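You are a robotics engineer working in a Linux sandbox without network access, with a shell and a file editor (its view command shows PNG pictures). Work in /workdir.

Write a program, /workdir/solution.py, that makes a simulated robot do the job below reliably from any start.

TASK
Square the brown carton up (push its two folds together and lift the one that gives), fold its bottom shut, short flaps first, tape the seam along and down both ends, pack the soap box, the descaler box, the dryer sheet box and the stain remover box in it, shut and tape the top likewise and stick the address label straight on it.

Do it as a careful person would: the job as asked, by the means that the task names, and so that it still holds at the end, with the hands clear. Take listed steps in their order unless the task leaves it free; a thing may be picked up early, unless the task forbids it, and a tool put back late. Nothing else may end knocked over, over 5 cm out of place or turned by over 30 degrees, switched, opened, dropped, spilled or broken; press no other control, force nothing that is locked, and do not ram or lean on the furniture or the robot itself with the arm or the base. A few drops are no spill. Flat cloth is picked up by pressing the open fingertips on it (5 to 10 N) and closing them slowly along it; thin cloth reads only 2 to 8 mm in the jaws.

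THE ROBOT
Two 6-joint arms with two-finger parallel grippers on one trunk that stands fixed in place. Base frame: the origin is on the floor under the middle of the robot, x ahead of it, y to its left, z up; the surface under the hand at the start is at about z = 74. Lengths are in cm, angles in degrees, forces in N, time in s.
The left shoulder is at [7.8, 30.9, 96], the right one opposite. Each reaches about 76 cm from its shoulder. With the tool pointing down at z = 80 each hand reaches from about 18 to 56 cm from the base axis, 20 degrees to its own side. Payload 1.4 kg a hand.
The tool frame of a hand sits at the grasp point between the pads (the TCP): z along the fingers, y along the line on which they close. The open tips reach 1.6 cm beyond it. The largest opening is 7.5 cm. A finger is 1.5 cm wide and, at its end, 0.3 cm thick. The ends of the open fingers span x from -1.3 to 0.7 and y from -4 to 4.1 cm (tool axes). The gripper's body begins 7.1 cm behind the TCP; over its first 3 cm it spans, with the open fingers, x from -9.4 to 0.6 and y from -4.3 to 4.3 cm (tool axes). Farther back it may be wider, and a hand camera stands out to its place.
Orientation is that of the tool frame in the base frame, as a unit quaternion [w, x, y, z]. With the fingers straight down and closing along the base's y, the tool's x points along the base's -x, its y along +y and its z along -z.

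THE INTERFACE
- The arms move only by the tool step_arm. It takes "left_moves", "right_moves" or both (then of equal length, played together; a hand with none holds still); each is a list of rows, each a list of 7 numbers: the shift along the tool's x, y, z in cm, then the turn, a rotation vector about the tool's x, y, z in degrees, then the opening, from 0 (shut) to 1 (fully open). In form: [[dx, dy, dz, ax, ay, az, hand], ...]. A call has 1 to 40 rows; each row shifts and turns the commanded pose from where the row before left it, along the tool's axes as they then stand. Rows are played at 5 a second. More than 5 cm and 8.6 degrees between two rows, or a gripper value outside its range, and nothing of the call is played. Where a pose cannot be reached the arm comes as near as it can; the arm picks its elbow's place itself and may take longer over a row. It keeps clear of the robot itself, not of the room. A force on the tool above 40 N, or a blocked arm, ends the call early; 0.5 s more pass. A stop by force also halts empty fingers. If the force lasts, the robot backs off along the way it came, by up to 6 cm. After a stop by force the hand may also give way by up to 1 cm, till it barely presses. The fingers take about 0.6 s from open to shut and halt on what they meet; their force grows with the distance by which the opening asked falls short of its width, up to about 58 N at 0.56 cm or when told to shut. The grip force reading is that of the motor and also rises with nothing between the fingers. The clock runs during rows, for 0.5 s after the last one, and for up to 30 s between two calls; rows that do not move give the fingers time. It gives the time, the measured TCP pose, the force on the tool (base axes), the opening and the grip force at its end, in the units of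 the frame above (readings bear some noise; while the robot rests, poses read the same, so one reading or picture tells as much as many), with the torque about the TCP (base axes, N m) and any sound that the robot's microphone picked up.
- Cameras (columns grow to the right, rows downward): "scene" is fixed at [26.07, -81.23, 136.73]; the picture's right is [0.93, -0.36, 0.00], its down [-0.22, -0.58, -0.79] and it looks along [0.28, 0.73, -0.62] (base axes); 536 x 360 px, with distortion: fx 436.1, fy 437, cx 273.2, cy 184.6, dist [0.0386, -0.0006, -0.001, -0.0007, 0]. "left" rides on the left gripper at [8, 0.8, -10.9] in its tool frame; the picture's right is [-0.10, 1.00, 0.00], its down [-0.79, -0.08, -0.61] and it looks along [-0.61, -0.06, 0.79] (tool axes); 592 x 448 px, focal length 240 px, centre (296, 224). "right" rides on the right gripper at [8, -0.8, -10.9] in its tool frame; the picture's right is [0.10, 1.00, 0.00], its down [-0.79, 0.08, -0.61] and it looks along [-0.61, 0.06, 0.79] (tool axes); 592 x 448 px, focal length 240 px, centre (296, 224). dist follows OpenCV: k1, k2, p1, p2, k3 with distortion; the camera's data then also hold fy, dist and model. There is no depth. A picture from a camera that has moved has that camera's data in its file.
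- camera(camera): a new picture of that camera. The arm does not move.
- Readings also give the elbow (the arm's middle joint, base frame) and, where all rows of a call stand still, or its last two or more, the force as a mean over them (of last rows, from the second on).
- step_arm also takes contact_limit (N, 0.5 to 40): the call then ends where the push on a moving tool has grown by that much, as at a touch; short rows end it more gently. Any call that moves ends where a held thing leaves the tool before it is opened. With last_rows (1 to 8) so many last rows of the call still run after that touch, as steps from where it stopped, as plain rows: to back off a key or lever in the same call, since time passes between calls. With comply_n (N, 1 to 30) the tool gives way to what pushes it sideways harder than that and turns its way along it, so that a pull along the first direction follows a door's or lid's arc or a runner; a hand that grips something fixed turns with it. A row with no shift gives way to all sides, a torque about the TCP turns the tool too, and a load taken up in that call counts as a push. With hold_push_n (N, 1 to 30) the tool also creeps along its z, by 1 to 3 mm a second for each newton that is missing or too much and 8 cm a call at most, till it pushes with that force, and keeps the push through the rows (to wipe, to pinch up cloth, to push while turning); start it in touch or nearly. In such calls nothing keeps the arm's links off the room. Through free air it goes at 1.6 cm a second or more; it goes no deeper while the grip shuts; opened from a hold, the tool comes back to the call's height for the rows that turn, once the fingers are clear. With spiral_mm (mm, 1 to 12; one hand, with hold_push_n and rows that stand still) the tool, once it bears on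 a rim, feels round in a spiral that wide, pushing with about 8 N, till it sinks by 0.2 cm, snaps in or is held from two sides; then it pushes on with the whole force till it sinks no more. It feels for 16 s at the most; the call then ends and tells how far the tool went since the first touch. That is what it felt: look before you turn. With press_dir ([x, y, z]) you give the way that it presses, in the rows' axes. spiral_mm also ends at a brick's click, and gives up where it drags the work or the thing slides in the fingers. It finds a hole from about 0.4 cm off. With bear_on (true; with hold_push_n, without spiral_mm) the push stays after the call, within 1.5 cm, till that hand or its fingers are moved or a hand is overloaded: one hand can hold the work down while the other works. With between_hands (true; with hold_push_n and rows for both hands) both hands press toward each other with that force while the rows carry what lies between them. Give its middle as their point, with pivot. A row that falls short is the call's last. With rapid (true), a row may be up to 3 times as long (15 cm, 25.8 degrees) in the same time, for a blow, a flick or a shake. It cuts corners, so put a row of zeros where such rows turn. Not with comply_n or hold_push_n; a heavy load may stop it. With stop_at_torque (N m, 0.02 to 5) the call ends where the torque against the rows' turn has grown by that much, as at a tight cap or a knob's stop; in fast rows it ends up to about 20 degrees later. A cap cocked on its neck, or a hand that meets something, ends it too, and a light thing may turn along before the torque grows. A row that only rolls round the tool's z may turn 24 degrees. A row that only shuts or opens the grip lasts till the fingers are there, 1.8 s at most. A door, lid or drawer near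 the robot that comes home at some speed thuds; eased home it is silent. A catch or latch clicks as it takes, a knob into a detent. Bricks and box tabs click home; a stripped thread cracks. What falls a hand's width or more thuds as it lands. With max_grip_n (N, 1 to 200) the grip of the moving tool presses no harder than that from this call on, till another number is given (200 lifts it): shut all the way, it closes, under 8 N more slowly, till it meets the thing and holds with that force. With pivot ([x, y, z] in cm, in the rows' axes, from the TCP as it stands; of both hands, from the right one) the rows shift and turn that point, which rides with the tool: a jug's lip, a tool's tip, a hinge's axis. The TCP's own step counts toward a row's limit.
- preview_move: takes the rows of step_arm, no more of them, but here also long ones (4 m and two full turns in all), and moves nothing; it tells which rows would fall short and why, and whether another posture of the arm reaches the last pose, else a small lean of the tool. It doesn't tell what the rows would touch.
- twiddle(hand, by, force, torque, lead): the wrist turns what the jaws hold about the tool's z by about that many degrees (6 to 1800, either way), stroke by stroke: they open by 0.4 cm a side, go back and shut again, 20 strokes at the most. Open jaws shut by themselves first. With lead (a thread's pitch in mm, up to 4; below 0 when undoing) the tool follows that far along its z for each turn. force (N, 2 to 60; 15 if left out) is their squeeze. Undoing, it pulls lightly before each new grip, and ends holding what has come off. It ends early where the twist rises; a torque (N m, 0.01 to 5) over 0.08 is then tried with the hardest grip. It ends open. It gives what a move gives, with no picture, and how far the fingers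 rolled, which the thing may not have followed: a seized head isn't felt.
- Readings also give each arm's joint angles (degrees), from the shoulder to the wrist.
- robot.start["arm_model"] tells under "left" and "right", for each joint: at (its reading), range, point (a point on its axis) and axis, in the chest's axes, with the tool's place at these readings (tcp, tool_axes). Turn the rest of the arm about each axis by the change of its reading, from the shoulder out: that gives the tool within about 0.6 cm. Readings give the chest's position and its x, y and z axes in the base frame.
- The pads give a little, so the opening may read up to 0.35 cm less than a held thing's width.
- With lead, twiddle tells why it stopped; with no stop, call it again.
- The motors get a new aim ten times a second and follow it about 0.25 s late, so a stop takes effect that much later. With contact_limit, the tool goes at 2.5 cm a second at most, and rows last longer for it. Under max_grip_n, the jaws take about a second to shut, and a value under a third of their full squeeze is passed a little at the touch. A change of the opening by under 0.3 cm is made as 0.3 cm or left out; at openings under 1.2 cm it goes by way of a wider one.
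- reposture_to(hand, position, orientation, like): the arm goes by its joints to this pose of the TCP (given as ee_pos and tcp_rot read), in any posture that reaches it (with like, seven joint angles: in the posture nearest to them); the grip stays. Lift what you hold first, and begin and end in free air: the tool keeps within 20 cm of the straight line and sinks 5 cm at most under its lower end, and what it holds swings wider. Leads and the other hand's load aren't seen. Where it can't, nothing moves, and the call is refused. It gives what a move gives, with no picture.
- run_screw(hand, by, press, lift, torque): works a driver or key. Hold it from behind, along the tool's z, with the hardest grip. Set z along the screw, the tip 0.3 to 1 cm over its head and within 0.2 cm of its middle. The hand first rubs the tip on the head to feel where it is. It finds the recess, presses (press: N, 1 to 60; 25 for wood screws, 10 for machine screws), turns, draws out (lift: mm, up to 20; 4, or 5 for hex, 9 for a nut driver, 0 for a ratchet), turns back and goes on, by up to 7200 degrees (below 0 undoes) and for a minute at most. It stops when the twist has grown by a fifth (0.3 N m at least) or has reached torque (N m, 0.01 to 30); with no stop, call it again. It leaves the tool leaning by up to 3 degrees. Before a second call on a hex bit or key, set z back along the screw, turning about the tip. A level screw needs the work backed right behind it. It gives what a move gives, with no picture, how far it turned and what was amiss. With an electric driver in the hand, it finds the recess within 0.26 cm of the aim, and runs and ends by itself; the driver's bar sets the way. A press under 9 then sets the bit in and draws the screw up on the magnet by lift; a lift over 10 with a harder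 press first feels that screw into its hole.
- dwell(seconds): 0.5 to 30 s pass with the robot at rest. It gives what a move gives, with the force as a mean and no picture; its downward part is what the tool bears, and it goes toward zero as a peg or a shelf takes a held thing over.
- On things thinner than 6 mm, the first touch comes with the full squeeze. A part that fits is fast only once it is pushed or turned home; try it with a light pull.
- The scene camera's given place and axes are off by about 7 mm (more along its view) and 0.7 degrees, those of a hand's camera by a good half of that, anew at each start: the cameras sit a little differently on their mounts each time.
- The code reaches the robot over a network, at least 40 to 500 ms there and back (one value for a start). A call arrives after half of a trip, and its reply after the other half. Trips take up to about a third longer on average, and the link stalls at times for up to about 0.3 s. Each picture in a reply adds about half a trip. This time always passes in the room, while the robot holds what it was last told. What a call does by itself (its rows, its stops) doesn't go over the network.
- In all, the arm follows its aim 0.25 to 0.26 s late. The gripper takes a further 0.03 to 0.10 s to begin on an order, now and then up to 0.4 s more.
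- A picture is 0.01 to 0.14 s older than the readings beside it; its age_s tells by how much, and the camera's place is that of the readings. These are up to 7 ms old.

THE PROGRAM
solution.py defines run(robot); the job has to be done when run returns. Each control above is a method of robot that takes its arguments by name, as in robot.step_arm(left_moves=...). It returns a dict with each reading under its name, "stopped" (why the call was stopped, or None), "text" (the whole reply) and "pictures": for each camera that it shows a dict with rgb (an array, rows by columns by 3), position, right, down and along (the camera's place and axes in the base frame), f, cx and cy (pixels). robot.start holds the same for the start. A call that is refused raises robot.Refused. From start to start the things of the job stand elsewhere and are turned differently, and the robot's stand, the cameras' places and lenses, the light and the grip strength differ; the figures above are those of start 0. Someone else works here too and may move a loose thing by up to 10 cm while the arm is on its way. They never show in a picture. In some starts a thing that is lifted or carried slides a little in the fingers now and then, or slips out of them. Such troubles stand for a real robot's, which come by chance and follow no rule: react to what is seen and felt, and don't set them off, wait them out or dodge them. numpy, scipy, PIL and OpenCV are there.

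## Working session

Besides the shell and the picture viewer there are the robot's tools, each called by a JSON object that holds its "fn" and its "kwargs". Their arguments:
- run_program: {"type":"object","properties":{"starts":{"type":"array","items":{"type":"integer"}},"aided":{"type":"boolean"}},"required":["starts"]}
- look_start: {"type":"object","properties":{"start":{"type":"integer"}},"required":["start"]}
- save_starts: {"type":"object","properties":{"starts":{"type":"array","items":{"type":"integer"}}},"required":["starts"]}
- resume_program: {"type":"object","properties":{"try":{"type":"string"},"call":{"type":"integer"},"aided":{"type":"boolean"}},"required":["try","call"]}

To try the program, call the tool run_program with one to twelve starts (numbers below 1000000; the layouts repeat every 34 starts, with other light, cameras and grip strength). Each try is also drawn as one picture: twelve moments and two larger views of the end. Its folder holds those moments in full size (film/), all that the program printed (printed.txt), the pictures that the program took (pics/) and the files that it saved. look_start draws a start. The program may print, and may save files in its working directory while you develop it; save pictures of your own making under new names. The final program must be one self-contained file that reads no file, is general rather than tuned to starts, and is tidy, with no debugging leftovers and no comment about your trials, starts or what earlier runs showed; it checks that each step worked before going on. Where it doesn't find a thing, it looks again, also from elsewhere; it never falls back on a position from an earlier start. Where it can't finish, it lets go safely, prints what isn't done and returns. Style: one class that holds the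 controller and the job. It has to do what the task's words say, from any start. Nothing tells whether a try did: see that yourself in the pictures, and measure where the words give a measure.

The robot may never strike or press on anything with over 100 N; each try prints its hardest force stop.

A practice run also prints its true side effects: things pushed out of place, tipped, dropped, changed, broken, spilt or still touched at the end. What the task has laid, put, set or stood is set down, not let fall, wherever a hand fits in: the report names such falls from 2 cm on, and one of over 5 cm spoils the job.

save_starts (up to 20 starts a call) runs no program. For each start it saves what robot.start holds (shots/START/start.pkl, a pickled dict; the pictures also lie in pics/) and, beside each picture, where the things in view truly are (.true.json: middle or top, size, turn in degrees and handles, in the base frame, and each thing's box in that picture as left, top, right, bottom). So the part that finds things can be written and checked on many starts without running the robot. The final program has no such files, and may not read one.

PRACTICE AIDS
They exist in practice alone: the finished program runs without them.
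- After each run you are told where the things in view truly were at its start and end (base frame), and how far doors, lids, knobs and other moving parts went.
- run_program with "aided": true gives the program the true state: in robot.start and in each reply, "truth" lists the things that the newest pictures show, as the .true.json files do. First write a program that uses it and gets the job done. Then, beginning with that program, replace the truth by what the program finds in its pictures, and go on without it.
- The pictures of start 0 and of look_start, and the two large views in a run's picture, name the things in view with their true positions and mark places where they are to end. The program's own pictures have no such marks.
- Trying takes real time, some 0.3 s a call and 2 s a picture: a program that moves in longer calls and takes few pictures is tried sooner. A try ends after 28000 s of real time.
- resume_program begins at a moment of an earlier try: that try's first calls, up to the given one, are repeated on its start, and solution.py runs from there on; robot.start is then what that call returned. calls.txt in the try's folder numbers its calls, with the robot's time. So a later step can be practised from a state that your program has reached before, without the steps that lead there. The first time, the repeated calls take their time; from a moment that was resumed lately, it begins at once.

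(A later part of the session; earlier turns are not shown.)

```bash
cd /workdir; cat src/a_base.py src/b_things.py src/c_control.py
```

```text
"""Set up a flat carton, tape its bottom, pack four boxes, tape its top and label it.

Lengths are in cm, angles in degrees and forces in N, all in the base frame.
"""
import re
from types import SimpleNamespace

import cv2
import numpy as np
from scipy.linalg import block_diag
from scipy.spatial.transform import Rotation

X, Y, Z = np.eye(3)
ZERO = np.zeros(3)
LEFT, RIGHT = 'left', 'right'
OTHER = {LEFT: RIGHT, RIGHT: LEFT}
TABLE = 74.0


def vec(*values):
    return np.array(values, float)


def norm(v):
    return np.linalg.norm(v, axis=-1)


def sin(deg):
    return np.sin(np.radians(deg))


def cos(deg):
    return np.cos(np.radians(deg))


def heading(v):
    return np.degrees(np.arctan2(v[1], v[0]))


def wrap(deg, period=360):
    return (deg + period / 2) % period - period / 2


def spin(rotvec):
    return cv2.Rodrigues(np.radians(np.asarray(rotvec, float)))[0]


def rot(axis, deg):
    return spin(axis * deg)


def turn_between(a, b):
    """Rotation vector from a to b, in the axes of a."""
    return np.degrees(Rotation.from_matrix(a.T @ b).as_rotvec())


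def down(yaw=0, tilt=0, roll=0):
    """Tool pointing down, tilted towards the heading yaw; without roll the camera is behind."""
    return rot(Z, yaw) @ rot(Y, 180 - tilt) @ rot(Z, roll)


# The arms. Joints: yaw, shoulder, elbow, wrist pitch, wrist swing, roll.
MOUNT = {LEFT: vec(6, 30, 96), RIGHT: vec(6, -30, 96)}
UPPER_ARM, FOREARM, ELBOW_OFFSET, WRIST = 26.4, 24.5, 6.0, 7.4
FLANGE = vec(4.4, 0, 16.62)
LOWEST, HIGHEST = vec(-148, -88, 25, -88, -88, -118), vec(148, 118, 175, 88, 88, 118)
STIFFNESS = vec(80, 80, 80, 10, 10, 10) * 100  # N cm per radian
TIP = vec(-0.3, 0, 1.6)
FINGER_BALLS = vec((-0.3, 0.2, 0.7, 1), (-0.9, 0.5, -1.5, 1.5), (-1.8, 0.9, -4, 2.3))
HAND_BALLS = vec((-2, 2.2, -8.3, 2.7), (-2, -2.2, -8.3, 2.7), (-7, 2.2, -8.3, 2.7), (-7, -2.2, -8.3, 2.7),
                 (-4.4, 0, -12.5, 3.5), (-4.4, 0, -16.6, 4), (1, 0, -11.6, 1.6), (4.5, 0, -11.6, 1.6),
                 (8.6, 0, -11.7, 2.4))
LINK_RADII = vec(4, 3.2, 4, 3.3, 3.3, 3.5, 4.5, 4, 4)
# What is learnt from pictures and touches: the offsets of the joints and of the cameras' mounts.
OFFSETS = {LEFT: slice(0, 6), RIGHT: slice(6, 12)}
MOUNTS = {'scene': slice(12, 18), LEFT: slice(18, 24), RIGHT: slice(24, 30)}
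ERRORS = vec(*(1.2, 2, 2.5, 2.5, 2.5, 1.5) * 2, *(0.5,) * 5, 0.9, *(0.3, 0.3, 0.3, 0.2, 0.2, 0.4) * 2)
TRUNK = [(vec(0, 0, 88.3), np.eye(3), vec(15.3, 40, 1.2))] + [(p - 3 * Z, np.eye(3), vec(5, 5, 4.5)) for p in MOUNT.values()]


def forward(hand, joints):
    """TCP position, tool axes and points along the links, for one posture or many."""
    q = np.moveaxis(np.asarray(joints, float), -1, 0)
    s, c = sin(q), cos(q)
    outward = np.stack([c[0], s[0], 0 * s[0]], -1)

    def ray(angle):
        return sin(angle)[..., None] * outward + cos(angle)[..., None] * Z

    forearm, pitch = ray(q[1] + q[2]), q[1] + q[2] + q[3]
    shoulder = MOUNT[hand] + 2 * outward
    elbow = shoulder + UPPER_ARM * ray(q[1])
    wrist = elbow + FOREARM * forearm + ELBOW_OFFSET * ray(q[1] + q[2] - 90)
    ahead, under, side = ray(pitch), ray(pitch + 90), np.stack([-s[0], c[0], 0 * s[0]], -1)
    swung = c[4, ..., None] * side + s[4, ..., None] * ahead
    axes = np.stack([c[5, ..., None] * under + s[5, ..., None] * swung, c[5, ..., None] * swung - s[5, ..., None] * under,
                     c[4, ..., None] * ahead - s[4, ..., None] * side], -1)
    links = ([wrist + 3.7 * ahead, wrist + WRIST * ahead - 5.3 * under] + [wrist - d * forearm for d in (0, 7, 14, 21)]
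             + [shoulder + t * (elbow - shoulder) for t in (1, 0.7, 0.4)])
    return wrist + WRIST * ahead + axes @ FLANGE, axes, np.stack(links, -2)


def inverse(hand, tcp, axes):
    """Joint angles for a TCP pose, and how far they stay inside their limits."""
    w = tcp - axes @ FLANGE - MOUNT[hand]
    yaw = heading(w)
    m = rot(Z, -yaw) @ axes
    pitch = (heading((m[2, 2], m[0, 2])) + 90) % 360 - 90
    out, up = np.hypot(w[0], w[1]) - 2 - WRIST * sin(pitch), w[2] - WRIST * cos(pitch)
    span, lower = np.hypot(out, up), np.hypot(FOREARM, ELBOW_OFFSET)
    bend = np.degrees(np.arccos(np.clip((span**2 - UPPER_ARM**2 - lower**2) / (2 * UPPER_ARM * lower), -1, 1)))
    shoulder = heading((up, out)) - heading((UPPER_ARM + lower * cos(bend), lower * sin(bend)))
    elbow = bend + heading((FOREARM, ELBOW_OFFSET))
    q = vec(yaw, shoulder, elbow, pitch - shoulder - elbow,
            -np.degrees(np.arcsin(np.clip(m[1, 2], -1, 1))), heading((m[1, 1], m[1, 0])))
    return q, min((q - LOWEST).min(), (HIGHEST - q).min()) - 5 * max(0, span - UPPER_ARM - lower)


def jacobian(hand, joints, point=ZERO):
    """Turn of the tool and shift of a point on it, for a degree of each joint."""
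    tcp, r, _ = forward(hand, np.vstack([joints, joints + 0.01 * np.eye(6)]))
    at = tcp + r @ point
    return np.vstack([Rotation.from_matrix(r[1:] @ r[0].T).as_rotvec(degrees=True).T, (at[1:] - at[0]).T]) / 0.01


def pushing(hand, p, axes, force, moment=ZERO, point=TIP, max_lag=30):
    """Aim at which the soft arm, with its point held at p, exerts this force and moment (N cm)."""
    q = inverse(hand, p - axes @ point, axes)[0]
    lag = np.degrees(np.r_[moment, np.degrees(force)] @ jacobian(hand, q, point) / STIFFNESS)
    tcp, r, _ = forward(hand, q + lag * min(1, max_lag / max(np.abs(lag).max(), 1e-6)))
    return tcp + r @ point, r


def box_distance(points, *boxes):
    """Distance of each point from the nearest of the boxes (centre, axes, half size)."""
    centres, axes, halves = map(np.array, zip(*boxes))
    d = np.abs(np.swapaxes(axes, 1, 2) @ (points.reshape(-1, 3).T - centres[..., None])) - halves[..., None]
    return (np.sqrt((np.maximum(d, 0)**2).sum(1)) + np.minimum(d.max(1), 0)).min(0).reshape(points.shape[:-1])


# The carton: u along its long side, v along its short side, w along the tube.
HALF_LONG, HALF_SHORT, HALF_HIGH, FLAP, CARD = 10.65, 7.6, 5.05, 7.4, 0.35
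CREASES = (10.5, 7.5)  # u and v of the upright creases, on the walls' inner faces
SHORT_HINGE, LID = 4.7, 0.6  # short flaps' hinges above the middle; shut flaps' top above those hinges
FLAT_SKEW = 88
OPEN, SHUT = (0, 0, 0, 0), (90, 90, 90, 90)  # flap angles: left, right, far, near
FOLD_YAW, TAPE_YAW = 90, 128

BOXES = {'soap box': vec(8.2, 5.0, 3.2), 'descaler box': vec(8.0, 4.8, 4.2),
         'dryer sheet box': vec(8.5, 5.2, 3.6), 'stain remover box': vec(7.5, 4.0, 3.6)}

# The tape gun, from a point on its handle: x towards the head, z up while it lies.
ROLLER, ROLL, GUN_MASS_CENTRE = vec(23.5, -3.3, 0), vec(13.2, 2.55, 0), vec(12, 1, 0)
GUN_WEIGHT, GUN_HEIGHT = 4.5, 2.9
HANDLE, HUB = (vec(1.25, 0, 0), vec(7.2, 1.1, 1.4)), (2.45, 3.75)
GUN_PARTS = {'handle': HANDLE, 'roll': (ROLL, vec(5.2, 5.2, 2.9)), 'roller': (vec(21, -1.5, 0), vec(4, 3.2, 2.9))}
GUN_BALLS = vec((-5, 0, 0, 2), (-1, 0, 0, 2), (6, 0, 0, 2), (*ROLL, 5.8), (19, -1, 0, 3), (*ROLLER, 2.7))
GUN_GRIP = (vec(5.5, 0, -2), down(0, 20, 180))

LABEL = vec(11.4, 7.6, 0.1)
LABEL_HEIGHT, LABEL_SIDE = 7.5, 2.9
FEEDER = (vec(2.6, 0, -3.75), vec(5.9, 6, 3.75))  # from the label's middle, x away from its free end


def working_gun(yaw, lean):
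    """Axes of the gun standing on its roller, its handle leaning towards the heading yaw."""
    return rot(Z, yaw) @ rot(Y, lean) @ np.column_stack([-Z, -X, Y])



PARKED = {LEFT: (vec(25, 48, 98), down(35, 10)), RIGHT: (vec(22, -55, 99), down(-55, 15))}
BOX_GRIP, FLOOR = 25, 0.8
GRID = vec(*[[(x, y, TABLE) for y in range(-72, 51)] for x in range(12, 91)])
FOOT = vec(*[(x, y, 0) for x in (-1, -0.5, 0, 0.5, 1) for y in (-1, 0, 1)])

class Packer:
    def __init__(self, robot):
        self.robot = robot
        self.reading = robot.start
        self.errors = SimpleNamespace(mean=np.zeros(30), spread=np.diag(ERRORS**2))
        self.command = {hand: (*self.read_pose(hand), 1.0) for hand in OTHER}
        self.load = {hand: np.zeros((0, 4)) for hand in OTHER}  # balls round what a hand holds
        self.obstacles = {}
        self.sizes = dict(BOXES)  # length, width and height as the boxes lie
        self.sounds = ''
        self.casts = {}
        self.random = np.random.default_rng(0)
        for hand in OTHER:  # the offsets turn the tool much more than they shift it
            links = np.zeros((3, 30))
            links[:, OFFSETS[hand]] = jacobian(hand, inverse(hand, vec(40, MOUNT[hand][1] / 2, 86), down())[0])[3:]
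            self.learn(links, np.full(3, 0.5), ZERO)

    # ------------------------------------------------------------------ moving

    def learn(self, links, play, value, doubt=0):
        """Take in that links @ errors, but for some play, has this value."""
        mean, spread = self.errors.mean, self.errors.spread
        expected = links @ spread @ links.T + np.diag(play**2)
        gain = spread @ links.T @ np.linalg.inv(expected)
        self.errors = SimpleNamespace(mean=mean + gain @ (value - links @ mean),
                                      spread=spread + gain @ (doubt - expected) @ gain.T + 0.0003 * np.diag(ERRORS**2))

    def correct(self, hand, tcp, axes, sign=1):
        """The true pose that goes with a read one or, with sign -1, the other way round."""
        q = inverse(hand, tcp, axes)[0]
        (p0, p1), (r0, r1), _ = forward(hand, [q, q + sign * self.errors.mean[OFFSETS[hand]]])
        return tcp + p1 - p0, r1 @ r0.T @ axes

    def read_pose(self, hand):
        w, x, y, z = self.reading[hand + '_tcp_rot']
        return vec(*self.reading[hand + '_ee_pos']), Rotation.from_quat([x, y, z, w]).as_matrix()

    def pose(self, hand):
        return self.correct(hand, *self.read_pose(hand))

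    def aim(self, hand, point=TIP):
        """Where the point is told to be, with the tool's axes and opening."""
        tcp, axes = self.correct(hand, *self.command[hand][:2])
        return tcp + axes @ point, axes, self.command[hand][2]

    def tip(self, hand, point=TIP):
        tcp, axes = self.pose(hand)
        return tcp + axes @ point

    def gap(self, hand):
        return self.reading[hand + '_finger_gap']

    def force(self, hand):
        return vec(*self.reading[hand + '_force'])

    def play(self, paths, **options):
        """Play lists of (tcp, axes, opening), one entry a row. False if the robot ended early."""
        for first in range(0, len(next(iter(paths.values()))), 40):
            poses = {hand: [self.command[hand]] + path[first:first + 40] for hand, path in paths.items()}
            rows = {hand + '_moves': [np.r_[a[1].T @ (b[0] - a[0]), turn_between(a[1], b[1]), np.clip(b[2], 0, 1)].tolist()
                                      for a, b in zip(way, way[1:])] for hand, way in poses.items()}
            self.reading = self.robot.step_arm(**rows, **options)
            self.sounds += ' ' + str(self.reading.get('heard', ''))
            ended = re.search(r'(?:stopped in|as far as the arm can:) row (\d+)', self.reading['text'])
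            for hand, way in poses.items():
                self.command[hand] = way[min(int(ended[1]), len(way) - 1) if ended else -1]
            if self.reading['stopped']:
                for hand in OTHER:
                    self.command[hand] = (*self.read_pose(hand), self.command[hand][2])
            if ended or self.reading['stopped']:
                return False
        return True

    def move(self, left=None, right=None, step=3, turn=7, wait=0, point=TIP, **options):
        """Straight moves through waypoints (place of the point, axes, opening); None keeps a part."""
        ways = {hand: way if isinstance(way, list) else [way]
                for hand, way in ((LEFT, left), (RIGHT, right)) if way is not None}
        paths, wanted = {hand: [] for hand in ways}, {hand: self.aim(hand, point) for hand in ways}
        for index in range(max(map(len, ways.values()))):
            legs = {}
            for hand, way in ways.items():
                p, axes, opening = wanted[hand] = [old if new is None else new for new, old in
                                                   zip((*way[min(index, len(way) - 1)], None, None), wanted[hand])]
                p0, r0, g0 = (paths[hand] or [self.command[hand]])[-1]
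                p1, r1 = self.correct(hand, p - axes @ point, axes, -1)
                legs[hand] = p0 + r0 @ point, p1 + r1 @ point - p0 - r0 @ point, r0, turn_between(r0, r1), g0, opening - g0
            count = max(max(norm(shift) / step, norm(rotvec) / turn, (norm(shift) + np.radians(norm(rotvec)) * norm(point)) / 4.9, 1)
                        for _, shift, _, rotvec, _, _ in legs.values())
            for hand, (p, shift, axes, rotvec, opening, widening) in legs.items():
                for t in np.linspace(0, 1, int(np.ceil(count - 1e-6)) + 1)[1:]:
                    turned = axes @ spin(rotvec * t)
                    paths[hand].append((p + shift * t - turned @ point, turned, opening + widening * t))
        return self.play({hand: path + path[-1:] * wait for hand, path in paths.items()}, **options)

    def grip(self, hand, opening, **options):
        return self.move(**{hand: (None, None, opening)}, wait=2, **options)

    def feel_table(self, hand):
        """Learn the hand's height from a fingertip that is pressed on the table."""
        tcp, axes = self.read_pose(hand)
        corner = min((vec(x, side * (self.gap(hand) / 2 + 0.3), TIP[2]) for x in (-1, 0.6) for side in (-1, 1)), key=lambda c: axes[2] @ c)
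        links = np.zeros((1, 30))
        links[0, OFFSETS[hand]] = jacobian(hand, inverse(hand, tcp, axes)[0], corner)[5]
        height = self.tip(hand, corner)[2]
        self.trace(f'table {hand} {height - TABLE:.2f} lag {height - self.aim(hand, corner)[0][2]:.2f}')
        if height - self.aim(hand, corner)[0][2] > 0.6 and abs(height - TABLE) < 1.2:
            self.learn(links, vec(0.12), vec(TABLE - tcp[2] - axes[2] @ corner))

    def balls(self, hand, joints, opening):
        """Centres and radii of balls that cover the arm, the hand and its load."""
        fingers = FINGER_BALLS + vec(0, 3.75 * opening, 0, 0)
        tool = np.vstack([fingers, fingers * vec(1, -1, 1, 1), HAND_BALLS, self.load[hand]])
        tcp, axes, links = forward(hand, joints)
        centres = tcp[..., None, :] + tool[:, :3] @ np.swapaxes(axes, -1, -2)
        return np.concatenate([centres, links], -2), np.r_[tool[:, 3], LINK_RADII]

    def joints(self, hand):
        return inverse(hand, *self.command[hand][:2])[0] + self.errors.mean[OFFSETS[hand]]

    def clearance(self, hand, joints, opening, ignore=()):
        """Distance of the arm in these postures from everything known."""
        centres, radii = self.balls(hand, joints, opening)
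        room = np.full(centres.shape[:-1], 20.0)
        if 'arm' not in ignore:
            other, other_radii = self.balls(OTHER[hand], self.joints(OTHER[hand]), self.command[OTHER[hand]][2])
            flat = centres.reshape(-1, 3)
            squares = (flat**2).sum(1)[:, None] + (other**2).sum(1) - 2 * flat @ other.T
            room = (np.sqrt(np.maximum(squares, 0)) - other_radii).min(1).reshape(room.shape) - 1.5
        if 'table' not in ignore:
            room = np.minimum(room, centres[..., 2] - TABLE)
        room = np.minimum(room, box_distance(centres, *TRUNK, *[box for name, box in self.obstacles.items() if name not in ignore]))
        return (room - radii).min(-1)

    def route(self, hand, goal, opening):
        """Joint corners of a short way to the goal posture that keeps clear of things, or None."""
        start = self.joints(hand)
        weight = vec(1, 1, 1, 0.5, 0.4, 0.25)
        allowed = min(1.5, self.clearance(hand, np.array([start, goal]), opening).min() - 0.4)

        def rate(vias):
            ends = np.broadcast_to([start, goal], (len(vias), 2, 6))
            corners = np.concatenate([ends[:, :1], vias, ends[:, 1:]], 1)
            legs = np.diff(corners, axis=1)
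            lengths = norm(legs * weight)
            samples = corners[:, :-1, None] + legs[:, :, None] * np.linspace(0, 1, 13)[1:, None]
            room = self.clearance(hand, samples.reshape(-1, 6), opening).reshape(samples.shape[:3])
            nearness = (np.maximum(3.5 - room, 0).mean(2) * lengths).sum(1)
            worst = room.min((1, 2))
            return lengths.sum(1) + 3 * nearness + 150 * np.maximum(allowed - worst, 0), worst

        best = start + (goal - start) * vec(0.25, 0.5, 0.75)[:, None]
        (cost,), (worst,) = rate(best[None])
        for attempt in range(24):
            if worst > 3 or (attempt >= 8 and worst >= allowed):
                break
            spread = (20, 14, 10, 7, 5, 12, 4, 3)[attempt % 8] / weight
            noise = self.random.normal(size=(50, 3, 6)) * 0.5 + self.random.normal(size=(50, 1, 6)) * 0.7
            vias = np.clip(best + noise * spread * self.random.random((50, 3, 1)), LOWEST + 5, HIGHEST - 5)
            costs, worsts = rate(vias)
            i = costs.argmin()
            if costs[i] < cost:
                best, cost, worst = vias[i], costs[i], worsts[i]
        return np.vstack([start, best, goal]) if worst >= allowed else None

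    def travel(self, hand, p, axes, opening=None, point=TIP, speed=1.0):
        """Go through free air to a pose, round whatever is in the way."""
        opening = self.command[hand][2] if opening is None else opening
        goal, margin = inverse(hand, p - axes @ point, axes)
        corners = self.route(hand, goal, max(opening, self.command[hand][2])) if margin > 0 else None
        if corners is None:
            raise RuntimeError(f'the {hand} arm has no clear way to {np.round(p)}')
        fine = np.vstack([corners[0]] + [np.linspace(a, b, 40)[1:] for a, b in zip(corners, corners[1:])])
        tcp, r, _ = forward(hand, fine)
        turned = np.degrees(Rotation.from_matrix(np.swapaxes(r[:-1], 1, 2) @ r[1:]).magnitude())
        rows = np.r_[0, np.cumsum(np.maximum(norm(np.diff(tcp, axis=0)) / 4.2, turned / 7.8) / speed + 1e-6)]
        picks = np.linspace(0, rows[-1], int(rows[-1]) + 2)[1:]
        tcp, r, _ = forward(hand, np.column_stack([np.interp(picks, rows, joint) for joint in fine.T]))
        if not self.move(**{hand: [(*pose, opening) for pose in zip(tcp, r)]}, step=4.9, turn=8.5, point=ZERO):
            raise RuntimeError(f'the {hand} arm was stopped on its way')
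```

```bash
cd /workdir; cat src/b_vision.py src/d_vision.py
```

```text
# Colours as (hue, its spread, least saturation) of the logarithms of red and of blue over green.
COLOURS = {'carton': (-55, 19, 0.25), 'tape': (-58, 16, 0.75), 'gun': (-8, 17, 0.5), 'table': (145, 30, 0.12),
           'soap box': (-84, 11, 0.35), 'descaler box': (143, 25, 0.42),
           'dryer sheet box': (30, 20, 0.22), 'stain remover box': (-152, 25, 0.25)}
COMPANIONS = {'label': 'feeder', 'gun': 'tape'}  # the colour that goes with a thing's own
DISC = cv2.getStructuringElement(cv2.MORPH_ELLIPSE, (5, 5))
TABLE_TINT = vec(-0.16, 0.11)
CORNERS = vec(*[(x, y, z) for x in (-1, 1) for y in (-1, 1) for z in (-1, 1)])
RING = np.column_stack([cos(np.arange(0, 360, 24)), sin(np.arange(0, 360, 24)), np.zeros(15)])
FINGER = vec((0.6, 0, 1.6), (-1, 0, 1.6), (-1, 0.3, 1.6), (0.6, 0, -7.1), (0.6, 3, -5.8), (0.6, 3, -7.1), (-9, 0, -6.3))
PALM = vec(-4.4, 0, -10) + CORNERS * vec(5, 4.6, 3.3)


def ramp(value, middle, width):
    return np.clip((value - middle) / width + 0.5, 0, 1)


def project(view, points, nudge=None):
    """Pixels of points; the nudge is how far the camera is turned about its pivot and shifted."""
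    nudge = view.nudge if nudge is None else nudge
    local = ((points - view.pivot - nudge[3:]) @ spin(nudge[:3]) + view.pivot - view.position) @ view.axes
    xy = local[..., :2] / np.maximum(local[..., 2:], 0.5)
    return xy * (1 + view.bulge * np.minimum((xy**2).sum(-1, keepdims=True), 1)) * view.focal + view.middle


def sample(image, pixels):
    """The image's values at these pixels, zero outside of it."""
    flat = np.clip(pixels, -9, 2000).reshape(-1, 1, 2).astype(np.float32)
    parts = [cv2.remap(image, flat[i:i + 30000], None, cv2.INTER_LINEAR) for i in range(0, len(flat), 30000)]
    return np.concatenate(parts or [np.zeros(0)]).reshape(pixels.shape[:-1])


def cover(view, solids):
    """Mask of what these convex solids hide."""
    mask = np.zeros(view.light.shape, np.float32)
    for solid in solids:
        hull = cv2.convexHull(project(view, solid).astype(np.float32))
        cv2.fillConvexPoly(mask, np.round(hull * 8).astype(np.int32), 1, shift=3)
    return mask


def share(view, colour):
    """How much each pixel has of this colour."""
    if colour == 'label':
        return ramp(view.light - view.level, 0.1, 0.3) * (1 - ramp(view.saturation, 0.15, 0.06))
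    if colour == 'feeder':
        return 1 - ramp(view.light - view.level, -0.6, 0.3)
    hue, spread, least = COLOURS[colour]
    return ramp(view.saturation, least, 0.35 * least) * (1 - ramp(np.abs(wrap(view.hue - hue)), spread, 8))


def evidence(view, colour):
    """Picture that is 1 on things of this colour, -1 on others and 0 where it cannot be told."""
    if colour not in view.evidence:
        own, coloured = share(view, colour), ramp(view.saturation, 0.27, 0.1)
        other = np.maximum(coloured, share(view, 'table'))
        if colour not in BOXES:
            other = np.maximum(other, ramp(view.light, 4.4, 0.2))
        if colour == 'table':
            own = own * (1 - share(view, 'descaler box')) * (1 - share(view, 'feeder'))
        telling = (own - other * (1 - own)) * ramp(view.light, 2.6, 0.3) if colour in COLOURS else 2 * own - 1
        if colour in BOXES:  # they have white bands and lettering
            telling = (telling + 0.7 * (1 - other) * (1 - own) * ramp(view.light - view.level, -1, 0.3)).astype(np.float32)
            telling = cv2.morphologyEx(cv2.morphologyEx(telling, cv2.MORPH_CLOSE, DISC), cv2.MORPH_OPEN, DISC)
        view.evidence[colour] = (telling * view.open).astype(np.float32)
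    return view.evidence[colour]


def outline(view, solids, spacing=5):
    """Points on the silhouette of convex solids, as weights of their corners, and its outward normals."""
    corners = np.vstack(solids)
    pixels, ahead = project(view, corners), (corners - view.position) @ view.axes[:, 2] > 2
    weights, normals, first = [np.zeros((0, len(corners)))], [np.zeros((0, 2))], 0
    for solid in solids:
        hull = first + cv2.convexHull(pixels[first:first + len(solid)].astype(np.float32), returnPoints=False)[:, 0]
        first += len(solid)
        for a, b in zip(hull, np.roll(hull, -1)):
            edge = pixels[b] - pixels[a]
            if ahead[a] and ahead[b] and norm(edge) > 2:
                count = int(np.clip(norm(edge) / spacing, 1, 30))
                t = (np.arange(count) + 0.5) / count
                weights.append(np.zeros((count, len(corners))))
                weights[-1][:, a], weights[-1][:, b] = 1 - t, t
                normals.append(np.tile(vec(edge[1], -edge[0]) / norm(edge), (count, 1)))
    weights, normals = np.vstack(weights), np.vstack(normals)
    outside = sample(cover(view, solids), project(view, weights @ corners) + 2.5 * normals) < 0.5
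    return weights[outside], normals[outside]


def match_edges(view, colour, solids, reach):
    """For points of the silhouette that are in sight: weights, normals, where the edge was found and how plain it is."""
    weights, normals = outline(view, solids)
    pixels, steps = project(view, weights @ np.vstack(solids)), np.arange(-reach - 3, reach + 3.1, 0.5)
    profiles = sample(evidence(view, colour), pixels[:, None] + normals[:, None] * steps[:, None])
    windows, taper = np.lib.stride_tricks.sliding_window_view(profiles, 13, axis=1), vec(1, 2, 3, 3, 3, 2) / 14
    inside, outside = windows[..., :6] @ taper, -windows[..., :6:-1] @ taper
    plain = np.minimum(inside, outside)
    best = (inside + outside + plain - 0.2 * np.abs(steps[6:-6]) / reach).argmax(1)
    seen = np.abs(profiles[:, 2 * reach - 1:2 * reach + 14]).mean(1) > 0.45
    plain = plain[np.arange(len(best)), best]
    keep = seen | (plain > 0.3)
    return weights[keep], normals[keep], (pixels + normals * steps[6 + best, None])[keep], plain[keep]


def search(view, colour, solids, shifts):
    """How well the solids, moved by each of the shifts, explain the picture."""
    weights, normals = outline(view, solids, 8)
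    if len(weights) < 6:
        return np.zeros(len(shifts))
    points, picture = weights @ np.vstack(solids), cv2.blur(evidence(view, colour), (3, 3))
    pixels = project(view, points + shifts[:, None])
    margin = np.clip(0.9 * view.focal[0] / norm(points.mean(0) - view.position), 2.5, 7) * normals
    inside, outside = sample(picture, pixels - margin), sample(picture, pixels + margin)
    return (inside - 0.7 * outside * np.maximum(inside, 0.3)).mean(1) / 1.7


def locate(views, errors, colour, shape, guesses, leeway, radius):
    """Fit a shape to its outline in several pictures, each of whose cameras may be a little off.

    shape(values) gives convex solids; the first two values are its place, which is sought within the
    radius round each guess. The result has the values, the cameras' nudges and the share of the outline found.
    """
    links, play = np.vstack([view.links for view in views]), np.concatenate([view.play for view in views])
    nudges, spread = links @ errors.mean, links @ errors.spread @ links.T + np.diag(play**2)
    steps = np.linspace(-radius, radius, 2 * min(radius, 8) + 1)
    shifts = vec(*[(x, y, 0) for x in steps for y in steps])
    near, best = [], None
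    for view, nudge, variance in zip(views, nudges.reshape(-1, 6), np.diag(spread).reshape(-1, 6)):
        view.nudge = nudge
        sway = np.radians(np.sqrt(variance[:3].max())) * norm(vec(*guesses[0][:2], TABLE) - view.pivot)
        near.append(norm(shifts[:, None] - shifts) < min(1 + 3 * sway, 7))
    for guess in guesses:
        scores = vec(*[search(view, colour, shape(guess), shifts) for view in views]) - 0.004 * norm(shifts)
        total = sum(np.where(close, np.maximum(score, 0), 0).max(1) + 0.2 * score for score, close in zip(scores, near))
        if best is None or total.max() > best[0]:
            best = (total.max(), guess, total.argmax(), scores)
    _, start, index, scores = best
    own = [np.where(close[index], score, -9).argmax() if score[close[index]].max() > 0.15 else index for score, close in zip(scores, near)]
    count, fitted = len(start), [SimpleNamespace(**vars(view)) for view in views]
    state = prior = np.r_[start[:2] + shifts[index, :2], start[2:], nudges]
    firmness = block_diag(np.diag(1 / vec(*leeway)**2), np.linalg.inv(spread))
    for turn, reach in enumerate((7, 7, 5, 3, 3, 2)):
        solids = shape(state[:count])
        matches = [match_edges(view, colour, [solid + (shifts[i] - shifts[index]) * (turn == 0) for solid in solids], reach)
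                   for view, i in zip(fitted, own)]

        def misfit(values, corners=np.vstack(solids)):
            return np.concatenate([((project(view, weights @ corners, nudge) - found) * normals).sum(1) for view, nudge,
                                   (weights, normals, found, _) in zip(views, values[count:].reshape(-1, 6), matches)])

        trust = np.concatenate([ramp(plain, 0.35, 0.3) / (1 + len(plain) / 25) for *_, plain in matches])
        misses, probes = misfit(state), state + 0.01 * np.eye(len(state))
        slopes = (np.column_stack([misfit(probe, np.vstack(shape(probe[:count]))) for probe in probes[:count]]
                                  + [misfit(probe) for probe in probes[count:]]) - misses[:, None]) / 0.01
        step = 0 * state
        for scale in ((30, 8, 3) if turn == 0 else (reach, reach / 2, reach / 2)):
            weighted = slopes.T * trust / (1 + ((misses + slopes @ step) / scale)**2)
            normal = weighted @ slopes + firmness
            step = np.linalg.solve(normal, firmness @ (prior - state) - weighted @ misses)
        state = state + step
        for view, nudge in zip(fitted, state[count:].reshape(-1, 6)):
            view.nudge = nudge
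    plain, covariance = np.concatenate([plain for *_, plain in matches]), np.linalg.inv(normal)
    return SimpleNamespace(values=state[:count], doubt=np.sqrt(np.diag(covariance))[:count], views=fitted,
                           lesson=(links, play, state[count:], covariance[count:, count:]),
                           found=((plain > 0.25) & (np.abs(misses + slopes @ step) < 1.8)).sum() / (len(plain) + 5))


def block(centre, axes, half):
    return centre + (CORNERS * half) @ axes.T


def lying(size, height=TABLE):
    """Shape of a block on the table, from its place and heading."""
    return lambda values: [block(vec(*values[:2], height + size[2] / 2), rot(Z, values[2]), size / 2)]


def label_shape(values):
    return lying(LABEL, TABLE + LABEL_HEIGHT)(values)


def gun_shape(values):
    """The tape gun's red parts, its handle and the hub of its roll, from the roll's place and the heading."""
    roll, axes = vec(*values[:2], TABLE + GUN_HEIGHT), rot(Z, values[2])
    return [block(roll + axes @ (HANDLE[0] - ROLL), axes, HANDLE[1]), roll + HUB[0] * Z + HUB[1] * RING]

    # ------------------------------------------------------------------ looking

    def view(self, camera, picture):
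        """A picture with its colours, its camera and the part of it that the robot leaves open."""
        logs = np.log(cv2.GaussianBlur(np.asarray(picture['rgb'], np.float32), (0, 0), 0.7) + 6)
        view = SimpleNamespace(
            camera=camera, light=logs.mean(-1), evidence={}, position=vec(*picture['position']),
            axes=np.column_stack([picture['right'], picture['down'], picture['along']]),
            focal=vec(picture['f'], picture.get('fy', picture['f'])), middle=vec(picture['cx'], picture['cy']) - 0.5,
            bulge=picture.get('dist', [0])[0], links=np.zeros((6, 30)), play=np.repeat((0.05, 0.03), 3))
        view.pivot = view.position
        if camera != 'scene':
            tcp, axes = self.read_pose(camera)
            view.pivot, view.play = tcp, np.repeat((0.4, 0.15), 3)
            view.links[:, OFFSETS[camera]] = jacobian(camera, inverse(camera, tcp, axes)[0])
        swing = np.radians(np.cross(view.axes.T, view.pivot - view.position).T)
        view.links[:, MOUNTS[camera]] = np.block([[view.axes, np.zeros((3, 3))], [swing, view.axes]])
        view.nudge = view.links @ self.errors.mean

        tint = logs[..., [0, 2]] - logs[..., 1:2]
        table = project(view, GRID[22:52, 17:108].reshape(-1, 3))
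        samples = np.column_stack([sample(np.ascontiguousarray(plane), table) for plane in (tint[..., 0], tint[..., 1], view.light)])
        samples = samples[(norm(samples[:, :2] - TABLE_TINT - self.casts.get(camera, 0)) < 0.11) & (samples[:, 2] > 4)]
        if len(samples) > 200:
            self.casts.setdefault(camera, np.median(samples[:, :2], 0) - TABLE_TINT)
        view.level = np.median(samples[:, 2]) if len(samples) > 30 else 4.75
        tint = tint - self.casts.get(camera, 0)
        view.saturation, view.hue = norm(tint), heading(np.moveaxis(tint, -1, 0))

        solids = []
        for hand in OTHER:
            tcp, axes = self.pose(hand)
            if hand == camera:
                finger = FINGER + Y * self.gap(hand) / 2
                solids += [tcp + part @ axes.T for part in (finger, finger * vec(1, -1, 1), PALM)]
                continue
            for centre, radius in zip(*self.balls(hand, inverse(hand, tcp, axes)[0], self.gap(hand) / 7.5)):
                if (centre - view.position) @ view.axes[:, 2] > radius:
                    solids.append(centre + (radius + 1) * RING @ view.axes.T)
        view.open = 1 - cv2.dilate(cover(view, solids), np.ones((9, 9)))
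        return view

    def look(self, *cameras):
        return [self.view(camera, self.robot.camera(camera=camera)['pictures'][camera]) for camera in cameras]

    def go_and_look(self, hand, target, attempt=0, tilt=45, distance=22, height=101):
        """Bring a free hand to where its camera looks at the target; each attempt tries another side."""
        facing = heading(target - MOUNT[hand]) + (35 if hand == RIGHT else -15) * (1, 0.1, 1.7)[attempt % 3]
        options = [(0.05 * abs(turn) + 0.1 * abs(nearer),
                    (vec(*target[:2], height) - rot(Z, facing + turn) @ X * (distance - nearer), down(facing + turn, tilt - nearer)))
                   for turn in range(-60, 61, 15) for nearer in (0, 6, -6, -12)]
        pose = self.choose(hand, options, lambda pose: [(*pose, 1)], room=3)
        if pose is not None and norm(self.tip(hand) - pose[0]) > 2:
            self.travel(hand, *pose, 1)

    def look_round(self, attempt=0):
        """Pictures of the whole table, from both hands and from the scene camera."""
        views = []
        for places, tilt in (({RIGHT: -45, LEFT: 3}, 24), ({LEFT: 24, RIGHT: -18}, 38)):
            for hand, y in places.items():
                y += (0, 7, -7)[attempt % 3]
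                self.travel(hand, vec(26 + tilt / 6 + 3 * attempt, y, 103), down((y - MOUNT[hand][1]) / 4, tilt), 1)
            views += self.look(LEFT, RIGHT, 'scene')
        return views

    def trust(self, fit, least):
        """Whether enough of a fit's outline was found. A good fit also tells how the cameras sit."""
        if fit and fit.found > 0.7:
            self.learn(*fit.lesson)
        return bool(fit) and fit.found > least

    def seek(self, views, colour, shapes, height, side, yaws):
        """Find a thing anywhere on the table: the best fit of its shapes round the patches of its colour."""
        def patches(view, colour, width):
            picture = (share(view, colour) * view.open).astype(np.float32)
            return cv2.GaussianBlur(sample(picture, project(view, GRID + Z * height)), (0, 0), width)

        maps = [patches(view, colour, side / 2.5) for view in views]
        if colour in COMPANIONS:
            maps = [np.sqrt(own * patches(view, COMPANIONS[colour], 4)) for own, view in zip(maps, views)]
        density, fits = np.mean(maps, 0) * self.on_table, []
        for attempt in range(4):
            cell = np.unravel_index(density.argmax(), density.shape)
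            if density[cell] < 0.01 or any(fit.found > 0.6 for fit in fits):
                break
            density = density * (norm(GRID - GRID[cell]) > side + 1)
            for variant, shape in enumerate(shapes):
                fits.append(locate(views, self.errors, colour, shape, [vec(*GRID[cell][:2], yaw) for yaw in yaws], (5, 5, 20), min(10, side)))
                fits[-1].variant = variant
        return max(fits, key=lambda fit: fit.found, default=None)

    def find(self, what, views, *wanted, least=0.4):
        """Seek a thing in these pictures and then in new ones, from other places."""
        for attempt in range(3):
            fit = self.seek(views if views and not attempt else self.look_round(attempt), *wanted)
            if self.trust(fit, least):
                return fit
        raise RuntimeError(f'the {what} was not found')

    def find_flat_carton(self, views=None):
        self.set_carton(vec(45, 0, 0), rot(Z, 90) @ rot(X, -90), FLAT_SKEW, OPEN, OPEN)
        shape = [lambda values: self.carton_shape((*values, FLAT_SKEW, 0, 0))]
        self.take_carton_pose(*self.find('flat carton', views, 'carton', shape, 0.5, 18, range(40, 141, 10), least=0.55).values, FLAT_SKEW)

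    def find_gun(self, views=None):
        self.set_gun(*self.find('tape gun', views, 'gun', [gun_shape], 5, 6, range(-30, 91, 8), least=0.5).values)

    def find_box(self, name, views=None):
        sizes = [BOXES[name][order] for order in ([[0, 1, 2]] if views else [[0, 1, 2], [0, 2, 1], [1, 2, 0]])]
        fit = self.find(name, views, name, [lying(size) for size in sizes], 2, 5, range(0, 180, 20), least=0.45)
        self.set_box(name, fit.values, fit.values[2], sizes[fit.variant])

    def find_label(self, views=None):
        self.set_label(*self.find('label', views, 'label', [label_shape], LABEL_HEIGHT, 7, range(-45, 46, 15)).values)

    def bare_table(self, views):
        return np.max([sample(evidence(view, 'table'), project(view, GRID)) for view in views], 0) > 0.5

    def survey(self):
        """Find the table, the things of the job and what else stands about."""
        first = [self.view(camera, picture) for camera, picture in self.robot.start['pictures'].items()]
        views = self.look_round()
        bare = cv2.morphologyEx(self.bare_table(views).astype(np.uint8), cv2.MORPH_OPEN, np.ones((5, 5)))
        outlines = cv2.findContours(bare, cv2.RETR_EXTERNAL, cv2.CHAIN_APPROX_SIMPLE)[0]
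        corners = np.vstack([part for part in outlines if cv2.contourArea(part) > 100])
        self.on_table = cv2.fillConvexPoly(0 * bare, cv2.convexHull(corners), 1)
        self.find_flat_carton(views)
        self.find_gun(views)
        self.find_label(views)
        for name in BOXES:
            self.find_box(name, views)
        for view in first + views:
            view.nudge = view.links @ self.errors.mean
        things = [block(centre, axes, half + 1.5) for centre, axes, half in self.obstacles.values()]
        xs, ys, bare = GRID[:, 0, 0], GRID[0, :, 1], self.bare_table(first + views)
        strange = ~bare & (np.max([sample(view.open * (1 - cover(view, things)), project(view, GRID)) for view in views], 0) > 0.9)
        middle = np.abs(ys + 15) < 42
        self.table_edge = xs[(bare[:, middle].mean(1) > 0.35).argmax()]
        back = min(xs[(xs > self.table_edge + 30) & (strange[:, middle].sum(1) > 18)], default=xs[-1])
        left = min(ys[(ys > 20) & (strange[(xs > self.table_edge + 3) & (xs < back - 4)].sum(0) > 2)], default=ys[-1])
        self.obstacles['back'] = (vec(back + 20, 0, TABLE), np.eye(3), vec(20, 100, 27))
        self.obstacles['left'] = (vec(self.table_edge + 30, left + 20, TABLE), np.eye(3), vec(30, 20, 7))
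        self.gun_home = self.gun
        self.choose_spot()

    def carton_shape(self, values):
        """Walls and flaps of the carton, from its place, heading, skew and the upper long flaps' angles."""
        x, y, yaw, skew, far, near = values
        across, plates = rot(Z, -skew) @ Y, []
        long, short = CREASES
        walls = [(X * long, across, short, SHORT_HINGE), (-X * long, -across, short, SHORT_HINGE),
                 (-across * short, X, long, HALF_HIGH), (across * short, -X, long, HALF_HIGH)]
        for (middle, along, half, hinge), upper, lower in zip(walls, (*self.upper[:2], far, near), self.lower):
            inward = vec(-along[1], along[0], 0)
            plates.append(block(middle - inward * CARD / 2, np.column_stack([along, inward, Z]), vec(half, CARD / 2, hinge)))
            for end, angle in ((1, upper), (-1, lower)):
                ray, inner = (inward * sin(a) + end * Z * cos(a) for a in (angle, angle + 90))
                plates.append(block(middle + end * Z * hinge + (ray * FLAP - inner * CARD) / 2,
                                    np.column_stack([along, inner, ray]), vec(half - 0.25, CARD / 2, FLAP / 2)))
        centre, axes = self.carton_pose(x, y, yaw, skew)
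        return [centre + plate @ axes.T for plate in plates]

    def carton_pose(self, x, y, yaw, skew):
        """Centre and axes of the carton, resting on the table the way it does."""
        if self.axes[2, 2] < 0.5:
            height = CARD + CREASES[1] * cos(skew)
        else:
            height = HALF_HIGH + (CARD if self.lower == SHUT else FLAP)
        return vec(x, y, TABLE + height), rot(Z, yaw - heading(self.axes[:, 0])) @ self.axes

    def take_carton_pose(self, x, y, yaw, skew):
        self.set_carton(*self.carton_pose(x, y, yaw, skew), skew)

    def fit_carton(self, views, radius, skews=(0,)):
        yaw = heading(self.axes[:, 0])
        guesses = [vec(*self.centre[:2], yaw + turn, self.skew + skew, *self.upper[2:])
                   for turn in ((0, -12, 12, -24, 24) if radius > 5 else (0,)) for skew in skews]
        flaps = 12 if 10 < self.upper[2] < 80 else 3
        skew = 0.1 if self.skew == FLAT_SKEW else 2 if max(self.upper + self.lower) > 60 else 10
        return locate(views, self.errors, 'carton', self.carton_shape, guesses, (4, 4, 10, skew, flaps, flaps), radius)

    def see_carton(self, hands=(LEFT, RIGHT), skews=(0,)):
        for attempt in range(3):
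            for hand in hands:
                self.go_and_look(hand, self.centre, attempt)
            views = self.look('scene', *hands)
            for radius in (4, 12):
                fit = self.fit_carton(views, radius, skews)
                if self.trust(fit, 0.6):
                    self.take_carton_pose(*fit.values[:4])
                    return
        raise RuntimeError('the carton is not standing as it should')

    def see_folds(self):
        fit = self.fit_carton(self.look(LEFT, RIGHT, 'scene'), 4)
        if not self.trust(fit, 0.6):
            return False
        self.take_carton_pose(*fit.values[:3], FLAT_SKEW)
        return True

    def see_seam(self):
        fit = self.fit_carton(self.look(LEFT, RIGHT, 'scene'), 2)
        if fit.found > 0.55:
            self.take_carton_pose(*fit.values[:4])

    def see_again(self, hand, colour, shape, values, least):
        """Place and heading of a thing that the hand is about to take, or None if it is not there."""
        views = self.look(hand, 'scene')
        for radius, turns in ((3, (0,)), (12, range(-45, 46, 15))):
            fit = locate(views, self.errors, colour, shape, [vec(*values) + turn * Z for turn in turns], (3, 3, 15), radius)
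            if fit.doubt[:2].max() < 1 and self.trust(fit, least):
                return fit.values
        return None

    def see_gun(self):
        values = self.see_again(RIGHT, 'gun', gun_shape, self.gun, 0.5)
        if values is None:
            self.find_gun()
        else:
            self.set_gun(*values)

    def see_box(self, hand, name):
        centre, axes, _ = self.obstacles[name]
        values = self.see_again(hand, name, lying(self.sizes[name]), (*centre[:2], heading(axes[:, 0])), 0.5)
        if values is None:
            self.find_box(name)
        else:
            self.set_box(name, values, values[2])

    def see_label(self):
        values = self.see_again(LEFT, 'label', label_shape, (*self.label[0][:2], self.label[1]), 0.45)
        if values is None:
            self.find_label()
        else:
            self.set_label(*values)
```

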